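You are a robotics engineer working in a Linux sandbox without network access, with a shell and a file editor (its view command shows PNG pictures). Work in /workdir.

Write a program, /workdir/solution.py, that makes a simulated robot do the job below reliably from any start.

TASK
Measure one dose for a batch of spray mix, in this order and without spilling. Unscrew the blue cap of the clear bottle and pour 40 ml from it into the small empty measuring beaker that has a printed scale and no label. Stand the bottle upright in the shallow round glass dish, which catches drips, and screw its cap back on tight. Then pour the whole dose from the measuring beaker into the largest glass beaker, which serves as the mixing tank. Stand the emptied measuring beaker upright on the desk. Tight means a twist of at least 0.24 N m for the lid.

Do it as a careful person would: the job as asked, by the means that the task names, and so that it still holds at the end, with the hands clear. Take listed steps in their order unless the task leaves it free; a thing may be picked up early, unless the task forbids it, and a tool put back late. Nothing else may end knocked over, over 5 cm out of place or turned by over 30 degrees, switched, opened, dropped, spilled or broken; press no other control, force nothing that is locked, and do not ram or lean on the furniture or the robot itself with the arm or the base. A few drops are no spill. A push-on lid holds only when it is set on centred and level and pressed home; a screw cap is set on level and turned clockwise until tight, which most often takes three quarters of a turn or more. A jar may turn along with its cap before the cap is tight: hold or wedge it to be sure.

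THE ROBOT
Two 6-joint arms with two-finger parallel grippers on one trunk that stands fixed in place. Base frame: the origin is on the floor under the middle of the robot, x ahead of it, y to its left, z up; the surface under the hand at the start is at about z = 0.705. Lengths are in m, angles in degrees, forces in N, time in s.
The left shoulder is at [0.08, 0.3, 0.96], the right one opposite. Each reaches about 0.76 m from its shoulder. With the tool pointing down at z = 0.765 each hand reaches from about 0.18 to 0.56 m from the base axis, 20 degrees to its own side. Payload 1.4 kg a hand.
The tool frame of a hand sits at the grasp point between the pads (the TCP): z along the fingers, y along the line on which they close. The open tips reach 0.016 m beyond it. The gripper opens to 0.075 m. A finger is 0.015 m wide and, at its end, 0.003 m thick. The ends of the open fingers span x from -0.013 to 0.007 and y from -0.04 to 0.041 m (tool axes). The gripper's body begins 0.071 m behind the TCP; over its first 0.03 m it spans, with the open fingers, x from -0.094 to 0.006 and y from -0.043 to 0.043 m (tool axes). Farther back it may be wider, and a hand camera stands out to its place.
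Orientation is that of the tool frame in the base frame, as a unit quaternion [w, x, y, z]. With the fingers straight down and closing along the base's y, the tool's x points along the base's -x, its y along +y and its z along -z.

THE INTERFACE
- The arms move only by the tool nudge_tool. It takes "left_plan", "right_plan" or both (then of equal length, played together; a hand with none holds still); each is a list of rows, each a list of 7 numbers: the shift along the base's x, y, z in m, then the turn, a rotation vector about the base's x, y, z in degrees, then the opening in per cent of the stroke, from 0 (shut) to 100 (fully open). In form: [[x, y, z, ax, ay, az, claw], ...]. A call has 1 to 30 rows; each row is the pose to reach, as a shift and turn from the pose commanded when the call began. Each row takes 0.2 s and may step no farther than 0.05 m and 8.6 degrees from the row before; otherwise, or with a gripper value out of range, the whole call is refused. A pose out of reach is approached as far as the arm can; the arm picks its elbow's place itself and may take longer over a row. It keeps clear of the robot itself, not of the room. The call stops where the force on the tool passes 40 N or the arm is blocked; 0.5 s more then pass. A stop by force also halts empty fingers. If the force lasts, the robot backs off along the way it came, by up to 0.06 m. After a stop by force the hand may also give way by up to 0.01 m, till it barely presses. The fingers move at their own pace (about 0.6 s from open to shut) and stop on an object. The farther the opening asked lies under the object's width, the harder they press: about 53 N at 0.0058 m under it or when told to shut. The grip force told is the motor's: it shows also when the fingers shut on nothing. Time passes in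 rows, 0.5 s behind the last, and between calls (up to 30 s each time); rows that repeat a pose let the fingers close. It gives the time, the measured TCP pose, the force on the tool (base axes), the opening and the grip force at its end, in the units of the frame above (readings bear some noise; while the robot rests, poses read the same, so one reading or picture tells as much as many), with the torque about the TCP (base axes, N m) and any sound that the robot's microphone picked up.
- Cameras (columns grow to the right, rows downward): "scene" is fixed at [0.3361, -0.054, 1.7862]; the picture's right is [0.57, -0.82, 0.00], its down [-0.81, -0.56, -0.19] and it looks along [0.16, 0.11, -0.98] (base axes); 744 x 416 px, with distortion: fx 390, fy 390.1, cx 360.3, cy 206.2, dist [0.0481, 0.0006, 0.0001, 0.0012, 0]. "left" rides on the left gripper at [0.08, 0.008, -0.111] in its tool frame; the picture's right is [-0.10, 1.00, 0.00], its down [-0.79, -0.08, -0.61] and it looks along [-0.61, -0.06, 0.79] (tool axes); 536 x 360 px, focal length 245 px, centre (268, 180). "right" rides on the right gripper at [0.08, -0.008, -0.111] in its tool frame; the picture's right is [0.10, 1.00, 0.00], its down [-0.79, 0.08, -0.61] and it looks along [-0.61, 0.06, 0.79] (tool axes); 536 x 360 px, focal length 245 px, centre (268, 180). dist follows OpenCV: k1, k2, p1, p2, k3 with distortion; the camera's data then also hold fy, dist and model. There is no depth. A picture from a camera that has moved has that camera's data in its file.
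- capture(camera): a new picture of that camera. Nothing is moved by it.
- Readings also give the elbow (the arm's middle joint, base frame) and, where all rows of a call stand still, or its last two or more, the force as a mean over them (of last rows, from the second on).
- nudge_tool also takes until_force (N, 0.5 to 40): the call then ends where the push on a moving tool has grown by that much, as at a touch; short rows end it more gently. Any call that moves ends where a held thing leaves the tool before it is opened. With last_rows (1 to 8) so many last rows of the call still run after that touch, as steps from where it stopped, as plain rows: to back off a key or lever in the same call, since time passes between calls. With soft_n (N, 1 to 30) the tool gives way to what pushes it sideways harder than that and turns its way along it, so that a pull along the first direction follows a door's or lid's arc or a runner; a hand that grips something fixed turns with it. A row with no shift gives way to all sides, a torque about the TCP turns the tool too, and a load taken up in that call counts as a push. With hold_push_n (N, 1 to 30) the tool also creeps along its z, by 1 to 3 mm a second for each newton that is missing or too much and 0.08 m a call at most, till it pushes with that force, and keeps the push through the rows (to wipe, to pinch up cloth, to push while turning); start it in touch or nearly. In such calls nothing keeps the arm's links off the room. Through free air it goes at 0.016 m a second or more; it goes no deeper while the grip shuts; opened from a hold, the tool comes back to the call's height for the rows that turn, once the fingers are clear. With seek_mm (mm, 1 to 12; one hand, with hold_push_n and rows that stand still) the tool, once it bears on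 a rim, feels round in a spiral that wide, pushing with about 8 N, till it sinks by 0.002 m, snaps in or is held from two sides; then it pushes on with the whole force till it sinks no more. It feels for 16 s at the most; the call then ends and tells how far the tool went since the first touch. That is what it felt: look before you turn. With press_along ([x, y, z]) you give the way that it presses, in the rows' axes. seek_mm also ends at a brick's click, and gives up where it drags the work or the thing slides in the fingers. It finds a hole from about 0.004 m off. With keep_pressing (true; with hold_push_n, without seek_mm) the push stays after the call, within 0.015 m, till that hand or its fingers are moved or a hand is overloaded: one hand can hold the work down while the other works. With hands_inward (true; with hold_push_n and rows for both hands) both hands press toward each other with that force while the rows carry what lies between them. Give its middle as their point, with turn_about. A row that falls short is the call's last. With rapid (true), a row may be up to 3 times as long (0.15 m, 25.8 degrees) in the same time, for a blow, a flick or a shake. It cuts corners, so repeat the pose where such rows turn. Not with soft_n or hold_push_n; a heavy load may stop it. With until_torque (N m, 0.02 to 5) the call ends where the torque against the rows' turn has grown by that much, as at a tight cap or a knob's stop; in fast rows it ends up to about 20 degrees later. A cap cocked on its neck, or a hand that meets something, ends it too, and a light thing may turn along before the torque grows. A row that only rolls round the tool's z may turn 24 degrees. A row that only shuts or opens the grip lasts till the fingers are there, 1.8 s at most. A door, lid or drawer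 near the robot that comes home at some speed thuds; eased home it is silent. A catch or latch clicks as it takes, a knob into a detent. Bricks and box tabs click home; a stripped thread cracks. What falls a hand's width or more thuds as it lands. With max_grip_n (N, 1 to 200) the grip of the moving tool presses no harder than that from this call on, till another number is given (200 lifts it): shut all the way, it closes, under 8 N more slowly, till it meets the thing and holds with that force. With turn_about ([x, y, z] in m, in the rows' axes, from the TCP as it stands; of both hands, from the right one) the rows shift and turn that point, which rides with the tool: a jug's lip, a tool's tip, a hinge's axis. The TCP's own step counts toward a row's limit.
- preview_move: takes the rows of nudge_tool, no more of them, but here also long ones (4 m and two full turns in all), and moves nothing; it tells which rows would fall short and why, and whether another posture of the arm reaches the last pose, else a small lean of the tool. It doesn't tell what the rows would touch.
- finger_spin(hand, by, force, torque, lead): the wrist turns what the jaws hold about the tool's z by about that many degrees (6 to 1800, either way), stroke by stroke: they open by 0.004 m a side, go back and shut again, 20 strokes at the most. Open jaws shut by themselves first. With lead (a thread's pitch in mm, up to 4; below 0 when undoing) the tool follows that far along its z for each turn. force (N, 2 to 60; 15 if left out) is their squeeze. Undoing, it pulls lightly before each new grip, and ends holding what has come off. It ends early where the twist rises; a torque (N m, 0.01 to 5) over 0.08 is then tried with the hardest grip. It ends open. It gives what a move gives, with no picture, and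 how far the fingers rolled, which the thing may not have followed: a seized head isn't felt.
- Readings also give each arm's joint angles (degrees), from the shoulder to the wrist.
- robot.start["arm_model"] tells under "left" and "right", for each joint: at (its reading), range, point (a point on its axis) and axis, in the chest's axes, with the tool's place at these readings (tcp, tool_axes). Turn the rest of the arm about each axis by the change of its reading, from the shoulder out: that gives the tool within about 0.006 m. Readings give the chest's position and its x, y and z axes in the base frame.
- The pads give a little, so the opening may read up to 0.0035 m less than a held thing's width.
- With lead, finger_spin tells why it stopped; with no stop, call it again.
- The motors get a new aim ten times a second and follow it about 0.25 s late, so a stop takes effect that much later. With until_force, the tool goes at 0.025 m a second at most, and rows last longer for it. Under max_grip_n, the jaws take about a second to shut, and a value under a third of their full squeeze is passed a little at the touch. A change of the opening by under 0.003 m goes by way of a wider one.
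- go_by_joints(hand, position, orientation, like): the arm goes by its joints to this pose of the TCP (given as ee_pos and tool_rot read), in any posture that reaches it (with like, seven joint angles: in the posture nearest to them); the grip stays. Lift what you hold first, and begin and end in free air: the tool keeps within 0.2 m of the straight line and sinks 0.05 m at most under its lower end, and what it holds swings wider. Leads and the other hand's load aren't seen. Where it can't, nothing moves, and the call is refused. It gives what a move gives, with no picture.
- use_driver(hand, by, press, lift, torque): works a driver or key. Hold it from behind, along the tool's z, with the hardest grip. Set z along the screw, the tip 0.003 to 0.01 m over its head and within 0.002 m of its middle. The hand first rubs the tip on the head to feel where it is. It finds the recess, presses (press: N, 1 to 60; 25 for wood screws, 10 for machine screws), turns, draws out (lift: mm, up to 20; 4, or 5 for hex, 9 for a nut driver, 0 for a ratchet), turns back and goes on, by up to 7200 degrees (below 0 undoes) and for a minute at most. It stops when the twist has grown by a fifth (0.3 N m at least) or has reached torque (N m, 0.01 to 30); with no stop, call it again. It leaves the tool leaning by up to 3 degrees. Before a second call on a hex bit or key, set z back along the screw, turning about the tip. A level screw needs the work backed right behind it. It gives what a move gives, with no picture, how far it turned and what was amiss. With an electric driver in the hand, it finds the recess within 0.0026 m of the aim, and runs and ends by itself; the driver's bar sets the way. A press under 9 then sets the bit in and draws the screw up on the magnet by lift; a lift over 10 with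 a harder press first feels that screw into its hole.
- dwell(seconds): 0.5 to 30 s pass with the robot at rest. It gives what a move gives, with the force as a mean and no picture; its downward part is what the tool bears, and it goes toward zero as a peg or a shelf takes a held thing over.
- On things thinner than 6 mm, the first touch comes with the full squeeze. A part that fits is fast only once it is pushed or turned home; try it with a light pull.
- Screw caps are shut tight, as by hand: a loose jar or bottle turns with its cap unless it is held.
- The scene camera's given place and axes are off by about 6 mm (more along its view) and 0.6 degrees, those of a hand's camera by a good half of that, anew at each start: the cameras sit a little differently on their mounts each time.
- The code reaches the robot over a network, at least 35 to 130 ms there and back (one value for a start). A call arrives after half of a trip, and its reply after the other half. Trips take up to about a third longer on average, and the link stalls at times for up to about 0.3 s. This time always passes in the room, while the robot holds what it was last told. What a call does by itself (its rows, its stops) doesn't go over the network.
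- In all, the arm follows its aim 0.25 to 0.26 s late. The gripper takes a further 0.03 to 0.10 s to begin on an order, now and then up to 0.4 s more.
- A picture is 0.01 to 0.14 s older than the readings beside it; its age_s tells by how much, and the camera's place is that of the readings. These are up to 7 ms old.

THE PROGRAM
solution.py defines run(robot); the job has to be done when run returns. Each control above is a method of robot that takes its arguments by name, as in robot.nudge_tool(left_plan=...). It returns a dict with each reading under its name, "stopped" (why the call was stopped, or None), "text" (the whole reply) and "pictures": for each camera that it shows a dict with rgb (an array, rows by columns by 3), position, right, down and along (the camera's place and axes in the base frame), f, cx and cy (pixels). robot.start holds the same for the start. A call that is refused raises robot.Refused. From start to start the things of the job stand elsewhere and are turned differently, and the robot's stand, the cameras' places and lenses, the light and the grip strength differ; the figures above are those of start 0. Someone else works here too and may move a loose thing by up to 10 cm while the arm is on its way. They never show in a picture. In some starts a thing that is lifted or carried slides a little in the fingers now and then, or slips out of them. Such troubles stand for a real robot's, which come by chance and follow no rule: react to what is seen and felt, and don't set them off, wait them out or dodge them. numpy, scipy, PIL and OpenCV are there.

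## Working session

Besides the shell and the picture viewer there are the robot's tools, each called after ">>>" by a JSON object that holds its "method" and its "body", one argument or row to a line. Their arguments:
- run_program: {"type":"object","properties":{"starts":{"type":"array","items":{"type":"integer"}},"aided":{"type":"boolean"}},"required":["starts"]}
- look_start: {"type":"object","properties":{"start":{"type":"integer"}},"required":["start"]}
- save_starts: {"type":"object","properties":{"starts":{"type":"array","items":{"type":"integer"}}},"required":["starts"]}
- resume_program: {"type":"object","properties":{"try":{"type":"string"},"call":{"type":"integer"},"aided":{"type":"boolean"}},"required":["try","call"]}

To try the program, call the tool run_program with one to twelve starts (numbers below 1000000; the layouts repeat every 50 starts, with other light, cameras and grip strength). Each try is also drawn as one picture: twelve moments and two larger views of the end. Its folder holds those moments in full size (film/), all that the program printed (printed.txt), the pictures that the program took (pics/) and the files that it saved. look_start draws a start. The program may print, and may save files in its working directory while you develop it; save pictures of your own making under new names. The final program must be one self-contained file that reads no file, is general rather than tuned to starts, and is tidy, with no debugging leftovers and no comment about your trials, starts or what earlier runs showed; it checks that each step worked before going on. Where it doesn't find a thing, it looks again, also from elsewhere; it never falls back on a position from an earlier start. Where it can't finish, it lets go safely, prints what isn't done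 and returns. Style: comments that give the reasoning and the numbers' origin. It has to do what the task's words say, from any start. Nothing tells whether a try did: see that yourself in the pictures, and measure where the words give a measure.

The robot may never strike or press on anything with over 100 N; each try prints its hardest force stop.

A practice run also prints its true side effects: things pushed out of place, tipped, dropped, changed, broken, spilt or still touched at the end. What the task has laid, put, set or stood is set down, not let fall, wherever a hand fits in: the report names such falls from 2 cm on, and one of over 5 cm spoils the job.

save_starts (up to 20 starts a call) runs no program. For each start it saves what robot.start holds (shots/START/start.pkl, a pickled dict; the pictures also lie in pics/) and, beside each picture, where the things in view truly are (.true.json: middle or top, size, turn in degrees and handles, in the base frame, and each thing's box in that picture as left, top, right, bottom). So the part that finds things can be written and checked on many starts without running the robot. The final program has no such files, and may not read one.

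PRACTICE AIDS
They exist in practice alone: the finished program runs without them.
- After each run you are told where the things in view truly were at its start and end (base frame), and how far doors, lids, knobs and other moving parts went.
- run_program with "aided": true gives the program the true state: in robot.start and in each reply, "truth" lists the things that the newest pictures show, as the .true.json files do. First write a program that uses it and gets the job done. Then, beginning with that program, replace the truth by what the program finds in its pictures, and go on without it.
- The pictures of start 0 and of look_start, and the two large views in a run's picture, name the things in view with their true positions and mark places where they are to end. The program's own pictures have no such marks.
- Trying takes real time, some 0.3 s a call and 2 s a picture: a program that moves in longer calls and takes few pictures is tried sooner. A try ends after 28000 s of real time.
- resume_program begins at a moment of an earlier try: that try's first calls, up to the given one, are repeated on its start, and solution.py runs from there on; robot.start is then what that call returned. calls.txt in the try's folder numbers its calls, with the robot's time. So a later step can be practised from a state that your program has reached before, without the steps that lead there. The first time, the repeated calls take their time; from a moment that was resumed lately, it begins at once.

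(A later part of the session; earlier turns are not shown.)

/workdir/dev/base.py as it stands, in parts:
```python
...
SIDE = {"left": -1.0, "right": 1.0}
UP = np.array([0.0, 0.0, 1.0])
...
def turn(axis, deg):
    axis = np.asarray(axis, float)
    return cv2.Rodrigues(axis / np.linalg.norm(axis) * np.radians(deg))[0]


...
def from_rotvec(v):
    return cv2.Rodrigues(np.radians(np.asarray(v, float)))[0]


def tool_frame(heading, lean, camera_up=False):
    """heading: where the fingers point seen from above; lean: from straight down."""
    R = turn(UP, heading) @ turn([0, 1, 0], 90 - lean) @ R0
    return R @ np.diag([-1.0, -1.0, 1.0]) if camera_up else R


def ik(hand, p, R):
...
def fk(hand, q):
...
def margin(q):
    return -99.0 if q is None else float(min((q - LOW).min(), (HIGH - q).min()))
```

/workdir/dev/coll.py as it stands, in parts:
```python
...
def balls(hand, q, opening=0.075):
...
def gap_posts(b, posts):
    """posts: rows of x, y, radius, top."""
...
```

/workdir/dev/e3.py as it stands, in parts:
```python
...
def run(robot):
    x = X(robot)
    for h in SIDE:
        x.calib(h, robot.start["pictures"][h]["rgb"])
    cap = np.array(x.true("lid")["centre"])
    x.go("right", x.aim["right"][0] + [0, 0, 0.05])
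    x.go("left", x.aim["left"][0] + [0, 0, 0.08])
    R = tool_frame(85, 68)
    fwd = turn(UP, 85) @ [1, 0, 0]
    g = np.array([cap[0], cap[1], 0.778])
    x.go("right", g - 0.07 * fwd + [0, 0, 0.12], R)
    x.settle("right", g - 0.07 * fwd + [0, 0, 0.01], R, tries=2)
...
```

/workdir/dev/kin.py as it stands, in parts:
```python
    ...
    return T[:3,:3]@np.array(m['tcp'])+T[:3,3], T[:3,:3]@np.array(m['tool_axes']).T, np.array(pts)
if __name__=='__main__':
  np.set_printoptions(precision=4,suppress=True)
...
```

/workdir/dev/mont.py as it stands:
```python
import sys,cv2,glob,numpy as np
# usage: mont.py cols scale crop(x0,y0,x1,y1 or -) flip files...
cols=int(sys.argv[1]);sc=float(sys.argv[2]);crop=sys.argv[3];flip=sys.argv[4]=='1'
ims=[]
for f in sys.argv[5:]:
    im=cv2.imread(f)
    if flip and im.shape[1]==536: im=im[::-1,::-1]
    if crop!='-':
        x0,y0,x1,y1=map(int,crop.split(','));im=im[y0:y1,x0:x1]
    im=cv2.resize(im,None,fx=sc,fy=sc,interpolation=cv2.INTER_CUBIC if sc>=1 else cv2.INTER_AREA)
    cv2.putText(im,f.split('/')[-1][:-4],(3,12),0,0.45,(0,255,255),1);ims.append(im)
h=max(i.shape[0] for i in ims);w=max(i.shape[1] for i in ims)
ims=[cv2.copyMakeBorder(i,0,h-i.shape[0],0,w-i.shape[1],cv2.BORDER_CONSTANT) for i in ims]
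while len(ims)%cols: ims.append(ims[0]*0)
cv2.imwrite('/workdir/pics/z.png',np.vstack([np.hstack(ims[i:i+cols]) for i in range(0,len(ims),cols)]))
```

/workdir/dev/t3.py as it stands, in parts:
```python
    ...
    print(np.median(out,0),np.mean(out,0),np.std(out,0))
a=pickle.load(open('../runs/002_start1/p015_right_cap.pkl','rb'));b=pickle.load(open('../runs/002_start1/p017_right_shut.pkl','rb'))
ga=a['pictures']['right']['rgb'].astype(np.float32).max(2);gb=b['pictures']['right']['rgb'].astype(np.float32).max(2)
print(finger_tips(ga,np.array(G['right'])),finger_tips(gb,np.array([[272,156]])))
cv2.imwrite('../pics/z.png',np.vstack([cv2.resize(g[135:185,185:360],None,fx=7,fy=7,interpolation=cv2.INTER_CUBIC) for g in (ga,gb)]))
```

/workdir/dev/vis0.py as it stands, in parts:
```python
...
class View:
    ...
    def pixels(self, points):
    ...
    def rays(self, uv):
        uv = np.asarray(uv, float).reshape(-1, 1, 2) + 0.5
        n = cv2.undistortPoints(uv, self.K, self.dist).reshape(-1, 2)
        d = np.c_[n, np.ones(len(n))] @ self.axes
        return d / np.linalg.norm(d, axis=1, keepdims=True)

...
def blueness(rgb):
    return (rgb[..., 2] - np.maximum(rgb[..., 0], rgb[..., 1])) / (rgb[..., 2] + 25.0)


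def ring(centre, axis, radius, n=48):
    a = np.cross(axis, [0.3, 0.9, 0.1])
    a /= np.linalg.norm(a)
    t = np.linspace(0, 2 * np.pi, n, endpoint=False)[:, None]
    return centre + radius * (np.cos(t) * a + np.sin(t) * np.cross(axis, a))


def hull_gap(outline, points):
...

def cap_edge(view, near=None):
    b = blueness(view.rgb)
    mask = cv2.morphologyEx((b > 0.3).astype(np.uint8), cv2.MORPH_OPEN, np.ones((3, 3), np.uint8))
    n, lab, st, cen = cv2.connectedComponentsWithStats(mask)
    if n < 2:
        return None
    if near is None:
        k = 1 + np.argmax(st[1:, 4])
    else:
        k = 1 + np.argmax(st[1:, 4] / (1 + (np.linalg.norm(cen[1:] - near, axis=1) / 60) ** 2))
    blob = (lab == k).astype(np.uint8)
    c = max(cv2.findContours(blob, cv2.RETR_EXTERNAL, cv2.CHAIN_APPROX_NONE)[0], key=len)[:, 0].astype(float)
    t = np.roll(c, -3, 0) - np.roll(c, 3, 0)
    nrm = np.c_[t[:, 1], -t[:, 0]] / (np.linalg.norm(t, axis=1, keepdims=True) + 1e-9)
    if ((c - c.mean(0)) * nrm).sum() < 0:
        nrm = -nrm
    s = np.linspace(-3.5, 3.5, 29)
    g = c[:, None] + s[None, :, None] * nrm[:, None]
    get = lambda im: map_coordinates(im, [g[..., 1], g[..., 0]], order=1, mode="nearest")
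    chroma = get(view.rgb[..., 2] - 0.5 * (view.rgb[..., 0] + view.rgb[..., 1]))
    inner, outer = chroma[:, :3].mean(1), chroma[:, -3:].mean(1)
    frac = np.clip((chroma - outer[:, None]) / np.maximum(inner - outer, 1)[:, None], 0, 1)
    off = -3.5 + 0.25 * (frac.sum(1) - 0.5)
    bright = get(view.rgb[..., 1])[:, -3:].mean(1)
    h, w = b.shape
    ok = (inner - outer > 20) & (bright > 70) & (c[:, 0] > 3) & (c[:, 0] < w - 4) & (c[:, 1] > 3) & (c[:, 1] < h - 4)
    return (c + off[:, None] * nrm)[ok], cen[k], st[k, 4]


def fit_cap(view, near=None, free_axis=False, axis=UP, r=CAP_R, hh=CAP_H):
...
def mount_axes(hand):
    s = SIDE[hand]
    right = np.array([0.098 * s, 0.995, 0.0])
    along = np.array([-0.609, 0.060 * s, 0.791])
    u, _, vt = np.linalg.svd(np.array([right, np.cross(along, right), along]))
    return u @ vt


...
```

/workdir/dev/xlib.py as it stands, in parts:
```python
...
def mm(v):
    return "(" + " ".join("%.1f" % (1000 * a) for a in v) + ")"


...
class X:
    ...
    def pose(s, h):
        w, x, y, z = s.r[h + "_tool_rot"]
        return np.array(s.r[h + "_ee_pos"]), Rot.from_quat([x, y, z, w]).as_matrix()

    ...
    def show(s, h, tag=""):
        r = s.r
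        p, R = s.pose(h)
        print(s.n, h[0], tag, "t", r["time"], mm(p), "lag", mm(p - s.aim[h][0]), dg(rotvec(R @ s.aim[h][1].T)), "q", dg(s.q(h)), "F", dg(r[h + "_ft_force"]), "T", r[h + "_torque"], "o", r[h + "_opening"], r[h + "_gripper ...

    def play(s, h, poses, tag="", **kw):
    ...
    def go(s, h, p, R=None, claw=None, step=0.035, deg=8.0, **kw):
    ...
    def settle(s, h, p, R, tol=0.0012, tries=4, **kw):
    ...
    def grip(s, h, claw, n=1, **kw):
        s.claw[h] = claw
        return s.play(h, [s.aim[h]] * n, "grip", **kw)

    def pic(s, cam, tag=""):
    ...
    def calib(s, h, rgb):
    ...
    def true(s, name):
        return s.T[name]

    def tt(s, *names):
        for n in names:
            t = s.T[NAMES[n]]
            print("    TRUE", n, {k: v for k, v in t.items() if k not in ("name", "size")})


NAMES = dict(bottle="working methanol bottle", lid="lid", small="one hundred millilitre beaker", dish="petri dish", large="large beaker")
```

View /workdir/pics/z.png

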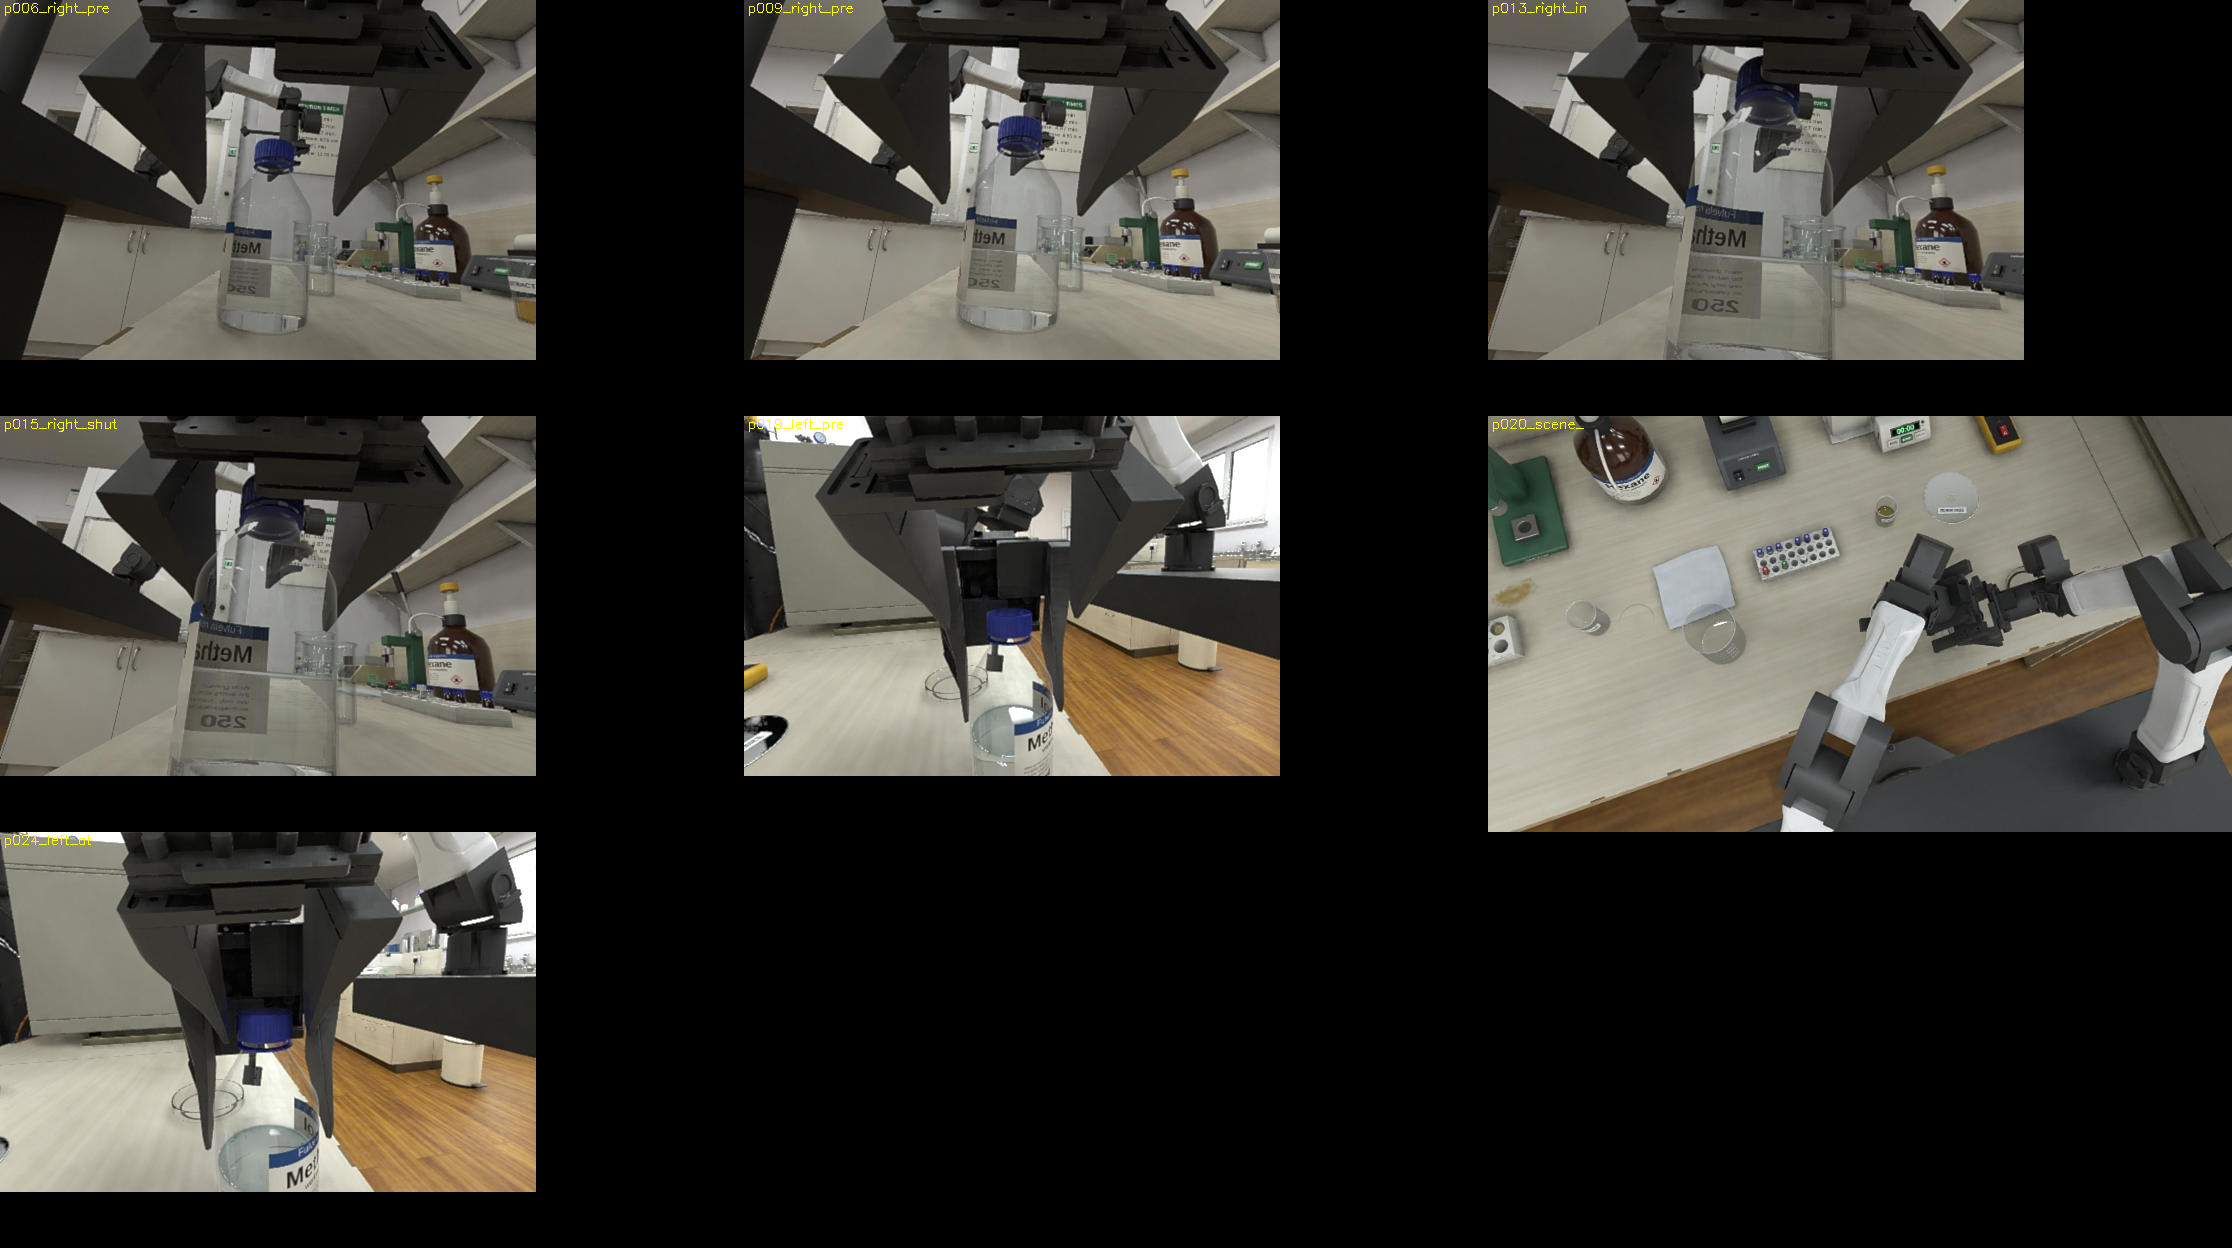

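```bash
cd /workdir/dev; cat > t6.py <<'E'
exec(open('base.py').read()+open('coll.py').read())
def pour_pose(B,h,a,t,lean,up,zg):
    d=np.array([np.cos(np.radians(a)),np.sin(np.radians(a)),0]);ax=np.cross(UP,d)
    Q=turn(ax,t)
    lip=(0.838-zg)*UP+0.013*d
    zl=max(0.795,0.725+ (0.133*np.cos(np.radians(t))+0.02*np.sin(np.radians(t))))
    L=np.array([B[0],B[1],zl])-0.008*d
    return L-Q@lip,Q@tool_frame(h,lean,up)
for up,lean,zg in ((True,58,0.772),(False,68,0.778)):
  for B in ([0.4,-0.07],[0.45,-0.02],[0.5,-0.07],[0.5,-0.02],[0.5,0.03],[0.4,0.03]):
    best=[]
    for h in range(-30,150,10):
        for a in range(-180,180,15):
            m=99;g=1;m2=99
            for t in (90,75,60,45,30,15,0):
                p,R=pour_pose(B,h,a,t,lean,up,zg)
                q=ik('right',p,R);mm=margin(q)
                if mm>0: mm=min(mm,q[2]-25)
                m=min(m,mm)
                if t>=45:m2=m
                if m2<8:break
                if q is not None and t>=45: g=min(g,gap_posts(balls('right',q,0.064),[[B[0],B[1],0.028,0.777],[0,0,9,0.705]]))
            if m2>=8 and g>0.005: best.append((round(m),round(m2),h,a,round(g*1000)))
    best.sort(reverse=True)
    print(up,B,len(best),sum(b[0]>=8 for b in best),best[:7])
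E
python3 t6.py
```

```text
True [0.4, -0.07] 48 30 [(32, 42, 110, 135, 27), (32, 41, 110, 150, 20), (31, 38, 110, 165, 14), (30, 35, 100, 150, 16), (30, 35, 100, 135, 22), (29, 31, -30, -60, 24), (28, 34, -30, -75, 18)]
True [0.45, -0.02] 43 15 [(31, 41, 110, 150, 20), (31, 37, 110, 135, 27), (30, 42, 110, 165, 14), (30, 36, 110, -180, 10), (24, 33, -30, -75, 18), (24, 30, -30, -60, 24), (24, 24, 110, 120, 34)]
True [0.5, -0.07] 36 13 [(30, 39, 100, 165, 11), (30, 39, 100, 150, 16), (30, 37, 100, 135, 22), (30, 33, 100, 120, 29), (29, 29, 100, -180, 7), (17, 26, 90, 120, 24), (16, 29, 90, 135, 18)]
True [0.5, -0.02] 35 11 [(25, 27, 100, 120, 29), (24, 31, 100, 135, 22), (23, 33, 100, 150, 16), (22, 33, 100, 165, 11), (21, 28, 100, -180, 7), (15, 25, -30, -60, 24), (15, 15, -30, -45, 31)]
True [0.5, 0.03] 32 10 [(21, 29, -30, -60, 24), (21, 21, -30, -45, 31), (20, 31, -30, -75, 18), (19, 31, -30, -90, 12), (18, 29, -30, -105, 10), (14, 26, 100, 135, 22), (14, 22, 100, 120, 29)]
True [0.4, 0.03] 51 22 [(31, 41, -30, -75, 18), (31, 39, -30, -60, 24), (30, 42, -30, -90, 12), (30, 32, 120, -165, 10), (30, 31, -30, -105, 10), (30, 30, -30, -45, 31), (29, 43, 120, 165, 18)]
False [0.4, -0.07] 72 66 [(34, 41, 70, 105, 11), (33, 36, 0, -45, 7), (32, 47, 70, 90, 19), (32, 43, 0, -30, 14), (31, 51, -10, -30, 19), (31, 44, -10, -45, 11), (31, 36, 0, -15, 22)]
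False [0.45, -0.02] 46 43 [(43, 52, 70, 105, 11), (42, 54, 0, -30, 14), (42, 42, 0, -45, 7), (36, 48, 10, -30, 9), (35, 47, 60, 105, 7), (35, 36, 10, -15, 17), (34, 46, 60, 90, 14)]
False [0.5, -0.07] 40 36 [(45, 46, 60, 105, 7), (44, 53, 60, 90, 14), (40, 53, -10, -45, 11), (40, 49, 0, -45, 7), (39, 48, 0, -30, 14), (36, 47, 70, 105, 11), (36, 47, 50, 90, 9)]
False [0.5, -0.02] 33 30 [(46, 48, 0, -30, 14), (45, 45, 0, -45, 7), (44, 50, 60, 105, 7), (43, 43, 60, 90, 14), (41, 52, 70, 105, 11), (39, 47, 10, -30, 9), (36, 46, -10, -45, 11)]
False [0.5, 0.03] 26 22 [(47, 49, 10, -30, 9), (46, 48, 70, 105, 11), (45, 47, 60, 105, 7), (40, 40, 0, -30, 14), (40, 40, 0, -45, 7), (37, 40, 30, -15, 7), (37, 39, 80, 120, 9)]
False [0.4, 0.03] 51 48 [(43, 51, 10, -30, 9), (43, 46, 10, -15, 17), (41, 49, 80, 120, 9), (41, 48, 80, 105, 17), (35, 49, 70, 105, 11), (33, 51, 0, -30, 14), (33, 49, 20, -15, 11)]
```

```bash
cd /workdir/dev; cat > t7.py <<'E'
exec(open('base.py').read()+open('vis0.py').read())
import pickle
def load(f):
    d=pickle.load(open(f,'rb'));cam=list(d['pictures'])[0];v=View(d['pictures'][cam])
    if cam!='scene':
        w,x,y,z=d[cam+'_tool_rot'];R=Rot.from_quat([x,y,z,w]).as_matrix();p=np.array(d[cam+'_ee_pos'])
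        v.pos,v.axes=p+R@d['mount'][cam],mount_axes(cam)@R.T
    return d,v
def elev(v,c,half=0.045,z0=0.695,z1=0.85,res=0.0002):
    n=c-v.pos;n[2]=0;n/=np.linalg.norm(n);r=np.cross(n,UP)
    a=np.arange(-half,half,res);z=np.arange(z1,z0,-res)
    P=np.array([c[0],c[1],0])+a[None,:,None]*r+z[:,None,None]*UP
    uv=v.pixels(P).astype(np.float32)
    im=cv2.remap(v.rgb,uv[...,0],uv[...,1],cv2.INTER_CUBIC).clip(0,255).astype(np.uint8)[...,::-1].copy()
    for zz in np.arange(0.705,z1,0.01):
        y=int((z1-zz)/res);cv2.line(im,(0,y),(25,y),(0,255,255),1);cv2.putText(im,'%d'%round((zz-0.705)*1000),(26,y+4),0,0.4,(0,255,255))
    for aa in np.arange(-0.04,0.041,0.01):
        x=int((aa+half)/res);cv2.line(im,(x,0),(x,15),(0,255,255),1)
    return im
if __name__=='__main__':
  out=[]
  for f,c in (('004_start7/p009_right_pre',[0.3794,-0.157,0]),('003_start7/p018_left_at',[0.38,-0.157,0]),('003_start7/p026_left_open',[0.403,-0.157,0])):
    d,v=load('../runs/'+f+'.pkl')
    c=np.array(c);c[2]=0.831
    r=fit_cap(v,c,hh=0.02);print(r, v.pos)
    v.pos=v.pos+c-r[0]
    out.append(elev(v,c))
  cv2.imwrite('../pics/z.png',np.hstack(out))
E
python3 t7.py
```

```text
(array([ 0.37936645, -0.14998457,  0.83445139]), np.float64(0.24464329101834892), 55) [ 0.37224289 -0.32992772  0.7495312 ]
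(array([ 0.41550129, -0.21976385,  0.82083795]), np.float64(0.47755553231993275), 72) [0.25493383 0.07558306 0.88981658]
(array([ 0.2886525 , -0.96306349,  0.75196359]), np.float64(0.5649266076026578), 24) [0.25469947 0.07580165 0.88952514]
```

View /workdir/pics/z.png

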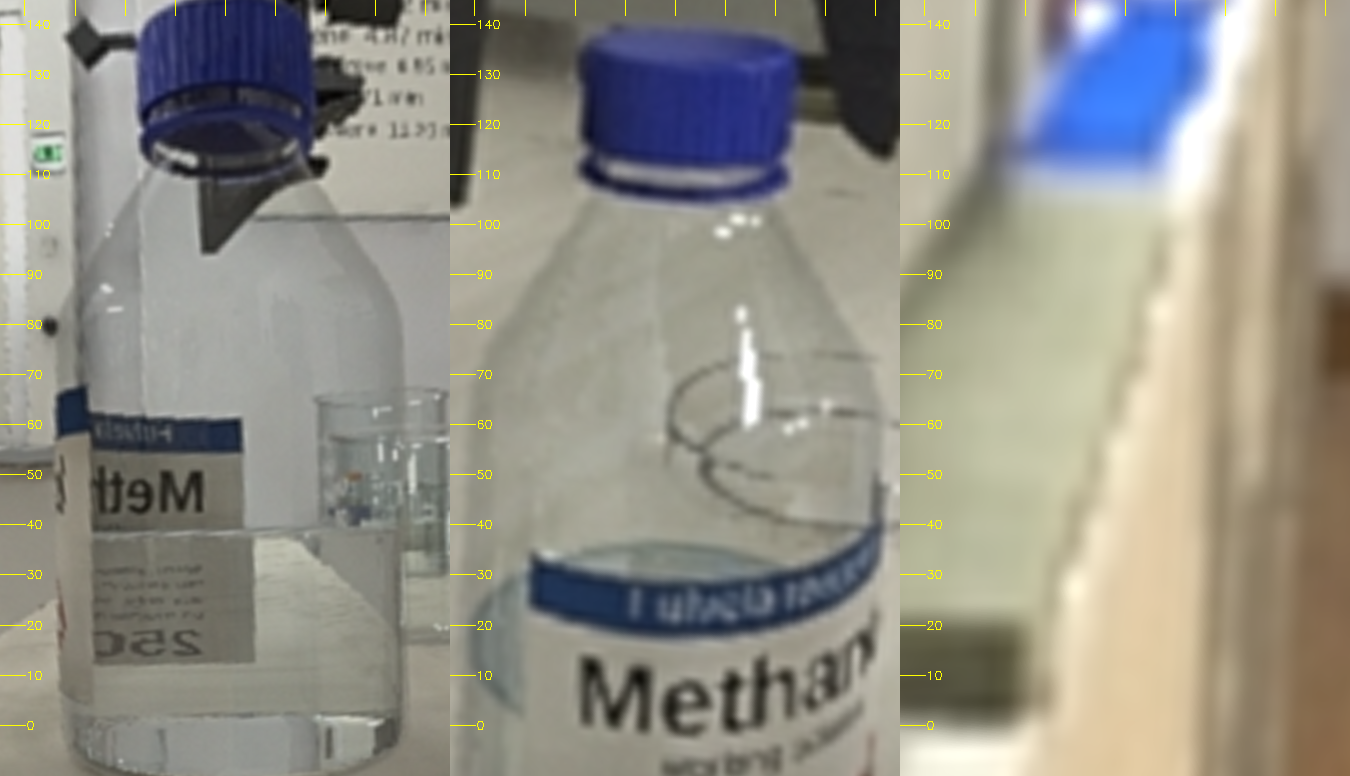

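```bash
cd /workdir/dev; python3 - <<'E'
s=open('vis0.py').read()
a=s.index('def cap_edge'); b=s.index('MOUNT =')
new='''CAP_SHAPE = [(0.016, 0.008), (0.017, 0.007), (0.017, -0.008)]
STACK_SHAPE = CAP_SHAPE + [(0.0165, -0.0125)]


def cap_edge(view, near, reach):
    b = blueness(view.rgb)
    mask = (b > 0.25).astype(np.uint8)
    n, lab, st, cen = cv2.connectedComponentsWithStats(cv2.morphologyEx(mask, cv2.MORPH_OPEN, np.ones((5, 5), np.uint8)))
    if n < 2:
        return None
    k = 1 + np.argmax(st[1:, 4] / (1 + (np.linalg.norm(cen[1:] - near, axis=1) / reach) ** 4))
    size = np.sqrt(st[k, 4] / np.pi)
    close = cv2.distanceTransform((lab != k).astype(np.uint8), cv2.DIST_L2, 3) < 0.45 * size
    blob = cv2.morphologyEx(mask * close, cv2.MORPH_OPEN, np.ones((2, 2), np.uint8)) * 0 + mask * close
    cs = [c[:, 0] for c in cv2.findContours(blob.astype(np.uint8), cv2.RETR_EXTERNAL, cv2.CHAIN_APPROX_NONE)[0] if len(c) > 20]
    c = np.vstack(cs).astype(float)
    c = c[hull_gap(c, c) > -1.2]
    hull = c[cv2.convexHull(c.astype(np.float32), returnPoints=False)[:, 0]]
    nrm = np.c_[hull_gap(hull, c + [3, 0]) - hull_gap(hull, c - [3, 0]), hull_gap(hull, c + [0, 3]) - hull_gap(hull, c - [0, 3])]
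    nrm /= np.linalg.norm(nrm, axis=1, keepdims=True) + 1e-9
    s = np.linspace(-2.0, 3.5, 23)
    g = c[:, None] + s[None, :, None] * nrm[:, None]
    chroma = map_coordinates(view.rgb[..., 2] - 0.5 * (view.rgb[..., 0] + view.rgb[..., 1]), [g[..., 1], g[..., 0]], order=1, mode="nearest")
    inner, outer = chroma[:, :5].max(1), chroma[:, -3:].mean(1)
    frac = np.clip((chroma - outer[:, None]) / np.maximum(inner - outer, 1)[:, None], 0, 1)
    frac = np.maximum.accumulate(frac[:, ::-1], 1)
    off = -2.0 + 0.25 * (frac.sum(1) - 0.5)
    h, w = b.shape
    ok = (inner - outer > 15) & (c[:, 0] > 3) & (c[:, 0] < w - 4) & (c[:, 1] > 3) & (c[:, 1] < h - 4)
    return (c + off[:, None] * nrm)[ok], cen[k], st[k, 4]


def fit_cap(view, near, shape=STACK_SHAPE, axis=UP, free_axis=False):
    e = cap_edge(view, view.pixels(near), view.f * 0.04 / np.linalg.norm(near - view.pos))
    if e is None or len(e[0]) < 20:
        return None
    pts, cen, area = e
    p0 = view.pos + view.rays(cen)[0] * view.f * 0.017 / np.sqrt(area / np.pi)

    def res(v):
        ax = from_rotvec([v[3], v[4], 0]) @ axis if free_axis else axis
        o = np.vstack([ring(v[:3] + z * ax, ax, r) for r, z in shape])
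        return hull_gap(view.pixels(o), pts)
    v0 = np.r_[p0, 0.01, 0.01] if free_axis else p0
    for scale in (3.0, 0.7):
        s = least_squares(res, v0, loss="cauchy", f_scale=scale, x_scale=[0.001] * 3 + [1, 1] * free_axis)
        v0 = s.x
    return s.x, round(float(np.median(np.abs(s.fun))), 2), len(pts)


'''
open('vis0.py','w').write(s[:a]+new+s[b:])
E
cat > rec.py <<'E'


class Rec:
    """Records replies; with REPLAY=(folder, n) the first n come from an earlier try."""
    def __init__(s, robot, replay=None):
        import pickle
        s.robot, s.k, s.old = robot, 0, []
        s.Refused = getattr(robot, "Refused", RuntimeError)
        s.start = getattr(robot, "start", None)
        if replay:
            with open("/workdir/runs/%s/rec.pkl" % replay[0], "rb") as f:
                s.start = pickle.load(f)
                while len(s.old) < replay[1]:
                    try:
                        s.old.append(pickle.load(f))
                    except EOFError:
                        break
        s.f = open("rec.pkl" if robot is not None else "/dev/null", "wb")
        pickle.dump(s.start, s.f)

    def __getattr__(s, name):
        import pickle

        def call(**kw):
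            if s.k < len(s.old):
                n, _, r = s.old[s.k]
                assert n == name, ("replay differs", s.k, n, name)
            elif s.robot is None:
                raise SystemExit("end of replay")
            else:
                r = getattr(s.robot, name)(**kw)
            s.k += 1
            pickle.dump((name, kw, r), s.f)
            s.f.flush()
            return r
        return call
E
cat > t8.py <<'E'
exec(open('t7.py').read().split("if __name__")[0])
np.set_printoptions(precision=1,suppress=True,linewidth=200)
for f,c in (('004_start7/p006_right_pre',[0.38,-0.157]),('004_start7/p009_right_pre',[0.38,-0.157]),('004_start7/p019_left_pre',[0.378,-0.157]),('004_start7/p024_left_at',[0.378,-0.165]),('003_start7/p018_left_at',[0.38,-0.157]),('003_start7/p004_right_cap',[0.38,-0.157]),('003_start7/p012_right_cap',[0.38,-0.157]),('003_start7/p017_right_at',[0.38,-0.157])):
    d,v=load('../runs/'+f+'.pkl');c=np.array(c+[0.833])
    r=fit_cap(v,c);r2=fit_cap(v,c,free_axis=True)
    print(f,(r[0]-c)*1000,r[1:],(r2[0][:3]-c)*1000,r2[0][3:],r2[1])
E
python3 t8.py
cat > e4.py <<'E'

REPLAY = None


def run(robot):
    x = X(Rec(robot, REPLAY))
    for h in SIDE:
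        x.calib(h, x.robot.start["pictures"][h]["rgb"])
    cap = np.array(x.true("lid")["centre"])
    x.go("right", x.aim["right"][0] + [0, 0, 0.05])
    x.go("left", x.aim["left"][0] + [0, 0, 0.08])
    R = tool_frame(100, 58, True)
    fwd = turn(UP, 100) @ [1, 0, 0]
    top = cap - 0.01 * fwd + [0, 0, 0.05]
    q0, q1 = ik("right", *x.aim["right"]), ik("right", top + [0, 0, 0.05], R)
    print(q0, q1)
    x.play("right", [fk("right", q0 + (q1 - q0) * k / 25)[:2] for k in range(1, 26)])
    x.settle("right", top, R, tries=1)
    c = fit_cap(x.pic("right", "pre"), cap)
    print("cap", mm(c[0] - cap), c[1:])
    x.settle("right", c[0] + [0, 0, -0.005], R, tries=3)
    c = fit_cap(x.pic("right", "pre"), cap)
    print("cap", mm(c[0] - cap), c[1:])
    x.settle("right", c[0] + [0, 0, -0.03] + 0.003 * fwd, R, tries=2, step=0.01)
    c2 = fit_cap(x.pic("right", "mid"), cap)
    print("cap", mm(c2[0] - cap), c2[1:])
    x.settle("right", c[0] + [0, 0, -0.062] + 0.003 * fwd, R, tries=2, step=0.01)
    x.pic("right", "in")
    x.tt("bottle")
    x.grip("right", 0)
    x.pic("right", "shut")
    x.tt("bottle")
    RL = tool_frame(-110, 45)
    fl = turn(UP, -110) @ [1, 0, 0]
    x.go("left", cap - 0.05 * fl + [0, 0, 0.12], RL)
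    x.settle("left", cap - 0.03 * fl + [0, 0, 0.03], RL, tries=2)
    c = fit_cap(x.pic("left", "pre"), cap)
    x.pic("scene")
    print("cap", mm(c[0] - cap), c[1:])
    x.claw["left"] = 70
    g = c[0] + [0, 0, 0.004]
    x.settle("left", g, RL, tries=3)
    c = fit_cap(x.pic("left", "at"), cap)
    print("cap", mm(c[0] - cap), c[1:])
    for k in range(12):
        x.grip("left", 0)
        p, Ra = x.aim["left"]
        x.play("left", [(p, turn(UP, 7.5 * j) @ Ra) for j in range(1, 9)], "twist")
        x.pic("left", "tw")
        x.show("right")
        x.tt("bottle", "lid")
        p, Ra = x.aim["left"]
        z0 = x.pose("left")[0][2]
        x.go("left", p + [0, 0, 0.010])
        x.pic("right", "pull")
        x.tt("bottle", "lid")
        if x.true("lid")["centre"][2] - x.true(NAMES["bottle"])["centre"][2] > 0.072:
            break
        x.go("left", p)
        x.grip("left", 65)
        g = np.r_[g[:2], g[2] + 0.0005]
        x.go("left", g, RL)
        x.settle("left", g, RL, tries=1)
E
cat base.py vis0.py coll.py rec.py xlib.py e4.py > ../solution.py
```

```text
004_start7/p006_right_pre [0.  2.8 2.4] (0.28, 90) [-0.2  1.5  5. ] [15.2 -1.3] 0.34
004_start7/p009_right_pre [-0.6  3.2  2.1] (0.39, 97) [-0.8  2.9  5.6] [17.5 -3. ] 0.46
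004_start7/p019_left_pre [-0.4 -0.3  3.6] (0.3, 128) [-0.4 -0.   3.7] [-0.5 -2.6] 0.13
004_start7/p024_left_at [ 0.2 -6.1  3.4] (0.4, 152) [ 6.1 11.2  7.6] [ 6.2 -5.3] 0.4
003_start7/p018_left_at [-0.8 -0.6  2. ] (0.21, 101) [ 3.  -7.8  0.3] [-2.4 -3.3] 0.16
003_start7/p004_right_cap [0.7 1.6 0.8] (0.24, 160) [0.6 1.7 0.8] [-0.7 -1. ] 0.22
003_start7/p012_right_cap [0.4 2.3 1. ] (0.31, 176) [0.3 2.3 0.6] [-1.4 -3.5] 0.23
003_start7/p017_right_at [0.5 1.  0.8] (0.25, 198) [0.8 0.9 0.3] [-0.7 -2.4] 0.22
```

>>> {"method": "run_program", "body": {
  "starts": [7],
  "aided": true
}}

```text
start 7: the program ran to its end; ended at 141 s after 134 calls; force stops 0; side effects: methanol bottle is still touched; picture: runs/005_start7/film.png
truly, at the start (base frame, m): working methanol bottle middle [0.38, -0.157, 0.771], turned -118.0 degrees; one hundred millilitre beaker middle [0.45, -0.02, 0.741], turned -90.0 degrees; petri dish middle [0.423, -0.32, 0.712], turned -28.0 degrees; large beaker middle [0.512, 0.293, 0.768], turned -79.0 degrees; preparation desk middle [0.7, 0.325, 0.354], turned -90.0 degrees; lid middle [0.38, -0.157, 0.833], turned -118.0 degrees; white bench wipe middle [0.644, 0.318, 0.708], its own corners [[0.57, 0.386, 0.708], [0.576, 0.249, 0.71], [0.714, 0.25, 0.708], [0.707, 0.388, 0.71]], 100% lying open; red-capped sample vial middle [0.62, 0.17, 0.725], turned -110.0 degrees; blank data disc middle [0.66, -0.25, 0.706], turned -107.0 degrees; green-capped standard vial middle [0.62, 0.13, 0.725], turned -101.0 degrees; sample vial middle [0.66, 0.17, 0.725], turned -72.0 degrees; sample vial middle [0.66, 0.15, 0.725], turned -85.0 degrees; white-capped blank vial middle [0.62, 0.09, 0.725], turned -74.0 degrees; sample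 vial middle [0.66, 0.13, 0.725], turned -98.0 degrees; solvent beaker middle [0.63, 0.52, 0.741], turned -90.0 degrees; vial rack of the day middle [0.64, 0.1, 0.714], turned -90.0 degrees
truly, at the end (base frame, m): working methanol bottle middle [0.382, -0.156, 0.772], turned -119.0 degrees; one hundred millilitre beaker middle [0.45, -0.02, 0.741], turned -90.0 degrees; petri dish middle [0.423, -0.32, 0.712], turned -28.0 degrees; large beaker middle [0.512, 0.293, 0.768], turned -79.0 degrees; preparation desk middle [0.7, 0.325, 0.354], turned -90.0 degrees; lid middle [0.382, -0.156, 0.837], turned -148.0 degrees; extract beaker middle [0.66, -0.1, 0.735], turned -90.0 degrees; blank data disc middle [0.66, -0.25, 0.706], turned -107.0 degrees; sample vial middle [0.66, 0.03, 0.725], turned -96.0 degrees; white-capped blank vial middle [0.62, 0.09, 0.725], turned -74.0 degrees; sample vial middle [0.66, 0.07, 0.725], turned -70.0 degrees; vial rack of the day middle [0.64, 0.1, 0.714], turned -90.0 degrees; sample vial middle [0.66, 0.09, 0.725], turned -107.0 degrees; green-capped standard vial middle [0.62, 0.13, 0.725], turned -101.0 degrees; sample vial middle [0.66, 0.13, 0.725], turned -98.0 degrees; red-capped sample vial middle [0.62, 0.17, 0.725], turned -110.0 degrees
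83.9 -160.4 845.5) lag (0.6 -1.4 5.1) (-0.1 -0.2 -0.7) q (55.4 42.0 87.6 5.2 92.7 3.6) F (2.7 -3.3 1.3) T [0.11, 0.11, -0.09] o 0.0324 54.5  2.4s
123 l grip t 128.7 (384.4 -160.1 845.6) lag (1.1 -1.1 5.2) (-0.1 -0.2 -0.7) q (55.3 42.0 87.6 5.2 92.6 3.6) F (-0.1 0.5 0.7) T [-0.01, 0.02, 0.0] o 0.0481 0.1  3.4s
124 l go t 130.9 (380.0 -160.1 848.4) lag (-1.9 -0.0 3.3) (-0.1 -0.5 0.2) q (47.4 54.5 60.4 39.8 51.5 -53.6) F (-9.6 8.4 -0.3) T [-0.03, -0.08, 0.05] o 0.0481 0.0  5.4s
125 l go t 131.6 (382.4 -161.3 845.7) lag (-1.5 -1.2 3.9) (0.1 -0.7 0.2) q (47.3 56.1 58.0 41.4 51.2 -54.1) F (-4.1 3.7 -0.6) T [0.02, -0.03, 0.04] o 0.0481 0.1  2.5s
    settled (0.5 -1.2 0.6)
126 l grip t 132.6 (383.8 -161.9 846.3) lag (-0.1 -1.8 4.5) (-0.3 -0.7 0.2) q (47.2 56.1 58.0 41.0 51.1 -54.1) F (0.6 -0.6 0.9) T [0.05, -0.07, -0.01] o 0.0327 54.8  2.8s
127 l twist t 134.8 (385.7 -160.0 846.7) lag (1.8 0.1 4.9) (0.0 -0.2 -0.5) q (55.3 42.1 87.1 5.9 93.1 3.6) F (-1.1 1.8 3.9) T [0.03, 0.01, -0.1] o 0.0324 55.1  7.6s
128 pic left tw 1.1s
128 r  t 134.8 (379.3 -152.8 771.1) lag (1.4 0.4 3.1) (0.4 -0.2 -0.1) q (-2.4 56.4 105.6 37.1 34.0 67.0) F (0.7 -0.6 0.7) T [0.05, 0.04, 0.08] o 0.0641 54.1  1.1s
    TRUE bottle {'centre': [0.381, -0.156, 0.772], 'yaw': -119.0, 'tilt': 0, 'foot_top_z': [0.705, 0.838]}
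    TRUE lid {'centre': [0.382, -0.156, 0.837], 'yaw': -143.0, 'tilt': 1, 'foot_top_z': [0.828, 0.845]}
129 l go t 135.7 (384.9 -160.4 847.6) lag (1.0 -0.3 -4.2) (0.1 -0.1 -0.5) q (55.4 42.0 87.1 5.9 93.1 3.7) F (1.4 0.0 -1.7) T [-0.07, -0.12, -0.06] o 0.0324 54.8  2.5s
130 pic right pull 1.2s
    TRUE bottle {'centre': [0.381, -0.156, 0.772], 'yaw': -119.0, 'tilt': 0, 'foot_top_z': [0.705, 0.838]}
    TRUE lid {'centre': [0.382, -0.156, 0.837], 'yaw': -142.0, 'tilt': 1, 'foot_top_z': [0.828, 0.845]}
131 l go t 136.6 (384.7 -160.8 847.0) lag (0.8 -0.7 5.2) (-0.0 -0.2 -0.4) q (55.5 42.0 87.2 5.7 93.2 3.8) F (2.6 -3.4 4.0) T [0.13, 0.05, -0.05] o 0.0324 54.9  2.6s
132 l grip t 138.2 (385.0 -160.7 847.3) lag (1.1 -0.6 5.5) (-0.1 -0.1 -0.4) q (55.4 42.0 87.1 5.7 93.0 3.7) F (1.5 -0.4 0.3) T [0.0, -0.02, -0.02] o 0.0483 0.1  4.1s
133 l go t 140.4 (380.8 -160.5 848.5) lag (-1.1 -0.4 2.9) (-0.1 -0.5 0.2) q (47.4 54.7 60.0 40.1 51.4 -53.8) F (-11.7 8.5 0.4) T [0.03, -0.05, 0.08] o 0.0483 0.0  4.6s
134 l go t 141.2 (382.5 -161.1 846.1) lag (-0.6 -1.4 3.4) (0.0 -0.7 0.1) q (47.2 56.2 57.6 41.8 51.2 -54.3) F (-6.8 4.9 -1.3) T [0.01, -0.04, 0.04] o 0.0483 0.0  2.5s
    settled (0.6 -1.0 0.5)
```

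```bash
cd /workdir/runs/005_start7; grep -E "^cap|^calib|TEXT" printed.txt; grep -E "TRUE lid" printed.txt | cut -c14-80 | awk 'NR%2==1'; grep twist printed.txt | sed 's/q (.*) F/F/'; python3 ../../dev/mont.py 3 0.8 - 0 p0{06,10,13,16,18}*.png $(ls p*scene*.png); ls p*.png | head -12
```

```text
calib left (1.7 -0.1 -0.3) bad 0.0
calib right (-3.4 0.4 5.2) bad 0.1
cap (0.2 0.8 -2.8) (0.16, 128)
cap (-1.3 0.6 0.1) (0.34, 191)
cap (-1.5 0.4 0.5) (0.4, 249)
cap (1.9 -3.1 2.6) (0.34, 147)
cap (0.3 -9.1 1.1) (0.41, 155)
{'centre': [0.383, -0.158, 0.835], 'yaw': -60.0, 'tilt': 1, 'foot_t
{'centre': [0.383, -0.157, 0.835], 'yaw': -1.0, 'tilt': 1, 'foot_to
{'centre': [0.382, -0.156, 0.836], 'yaw': 58.0, 'tilt': 1, 'foot_to
{'centre': [0.382, -0.156, 0.836], 'yaw': 117.0, 'tilt': 1, 'foot_t
{'centre': [0.382, -0.156, 0.837], 'yaw': 176.0, 'tilt': 1, 'foot_t
{'centre': [0.382, -0.156, 0.837], 'yaw': -127.0, 'tilt': 1, 'foot_
{'centre': [0.382, -0.156, 0.837], 'yaw': -64.0, 'tilt': 1, 'foot_t
{'centre': [0.382, -0.157, 0.837], 'yaw': -5.0, 'tilt': 1, 'foot_to
{'centre': [0.383, -0.157, 0.837], 'yaw': 53.0, 'tilt': 1, 'foot_to
{'centre': [0.383, -0.157, 0.837], 'yaw': 111.0, 'tilt': 1, 'foot_t
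{'centre': [0.382, -0.156, 0.837], 'yaw': 159.0, 'tilt': 1, 'foot_t
{'centre': [0.382, -0.156, 0.837], 'yaw': -143.0, 'tilt': 1, 'foot_
28 l twist t 29.7 (383.2 -160.3 842.4) lag (0.7 0.2 6.8) (0.2 -0.1 -0.6) F (-0.4 1.9 3.8) T [0.14, 0.04, -0.14] o 0.0326 55.0  5.5s
37 l twist t 39.0 (384.4 -159.3 841.7) lag (1.0 0.1 5.1) (0.5 -0.6 -0.9) F (-0.1 -0.1 3.2) T [0.24, -0.04, -0.12] o 0.0322 54.8  5.4s
46 l twist t 49.0 (384.4 -159.2 842.7) lag (1.4 0.2 5.9) (0.3 -0.6 -0.8) F (0.9 -2.3 3.2) T [0.37, 0.09, -0.13] o 0.0325 54.9  6.4s
55 l twist t 57.9 (383.7 -160.0 842.8) lag (0.7 -0.7 5.9) (0.1 -0.6 -0.9) F (1.1 -1.6 4.7) T [0.14, 0.1, -0.17] o 0.0326 55.2  6.2s
64 l twist t 67.3 (383.8 -159.9 842.6) lag (0.8 -0.4 5.2) (-0.1 0.1 -0.7) F (0.2 2.7 3.2) T [0.05, 0.01, -0.09] o 0.0324 54.8  7.8s
73 l twist t 77.1 (384.0 -160.9 843.2) lag (0.6 -1.5 5.1) (-0.1 0.0 -0.7) F (-1.4 1.5 2.8) T [0.05, 0.03, -0.12] o 0.0323 54.8  7.6s
82 l twist t 87.0 (383.5 -160.1 845.0) lag (0.9 -1.3 5.1) (-0.1 0.2 -0.6) F (1.3 -2.2 3.0) T [0.13, 0.04, -0.1] o 0.0328 54.8  5.1s
91 l twist t 96.8 (383.6 -159.6 843.9) lag (0.5 -0.6 4.6) (0.2 -0.2 -0.5) F (3.8 -5.3 2.2) T [0.07, 0.06, -0.1] o 0.0325 54.8  5.7s
100 l twist t 106.8 (384.5 -160.8 846.2) lag (1.7 -1.6 6.0) (-0.3 -0.5 -0.7) F (3.6 -2.9 3.3) T [0.1, 0.07, -0.13] o 0.0324 55.1  7.9s
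109 l twist t 116.1 (384.9 -161.4 846.0) lag (1.0 -1.2 5.4) (-0.1 -0.4 -0.4) F (0.4 0.0 2.7) T [-0.01, -0.03, -0.16] o 0.0323 54.5  5.7s
118 l twist t 125.5 (383.8 -160.2 844.9) lag (0.5 -1.2 4.5) (-0.1 -0.2 -0.7) F (-0.8 2.7 2.5) T [-0.04, -0.05, -0.11] o 0.0324 54.7  6.2s
127 l twist t 134.8 (385.7 -160.0 846.7) lag (1.8 0.1 4.9) (0.0 -0.2 -0.5) F (-1.1 1.8 3.9) T [0.03, 0.01, -0.1] o 0.0324 55.1  7.6s
p005_right_pre.png
p009_right_pre.png
p012_right_mid.png
p015_right_in.png
p017_right_shut.png
p021_left_pre.png
p022_scene_.png
p026_left_at.png
p029_left_tw.png
p031_right_pull.png
p038_left_tw.png
p040_right_pull.png[ WARN:0@0.009] global loadsave.cpp:275 findDecoder imread_('p006*.png'): can't open/read file: check file path/integrity
Traceback (most recent call last):
  File "/workdir/runs/005_start7/../../dev/mont.py", line 10, in <module>
    im=cv2.resize(im,None,fx=sc,fy=sc,interpolation=cv2.INTER_CUBIC if sc>=1 else cv2.INTER_AREA)
cv2.error: OpenCV(4.12.0) /io/opencv/modules/imgproc/src/resize.cpp:4208: error: (-215:Assertion failed) !ssize.empty() in function 'resize'
```

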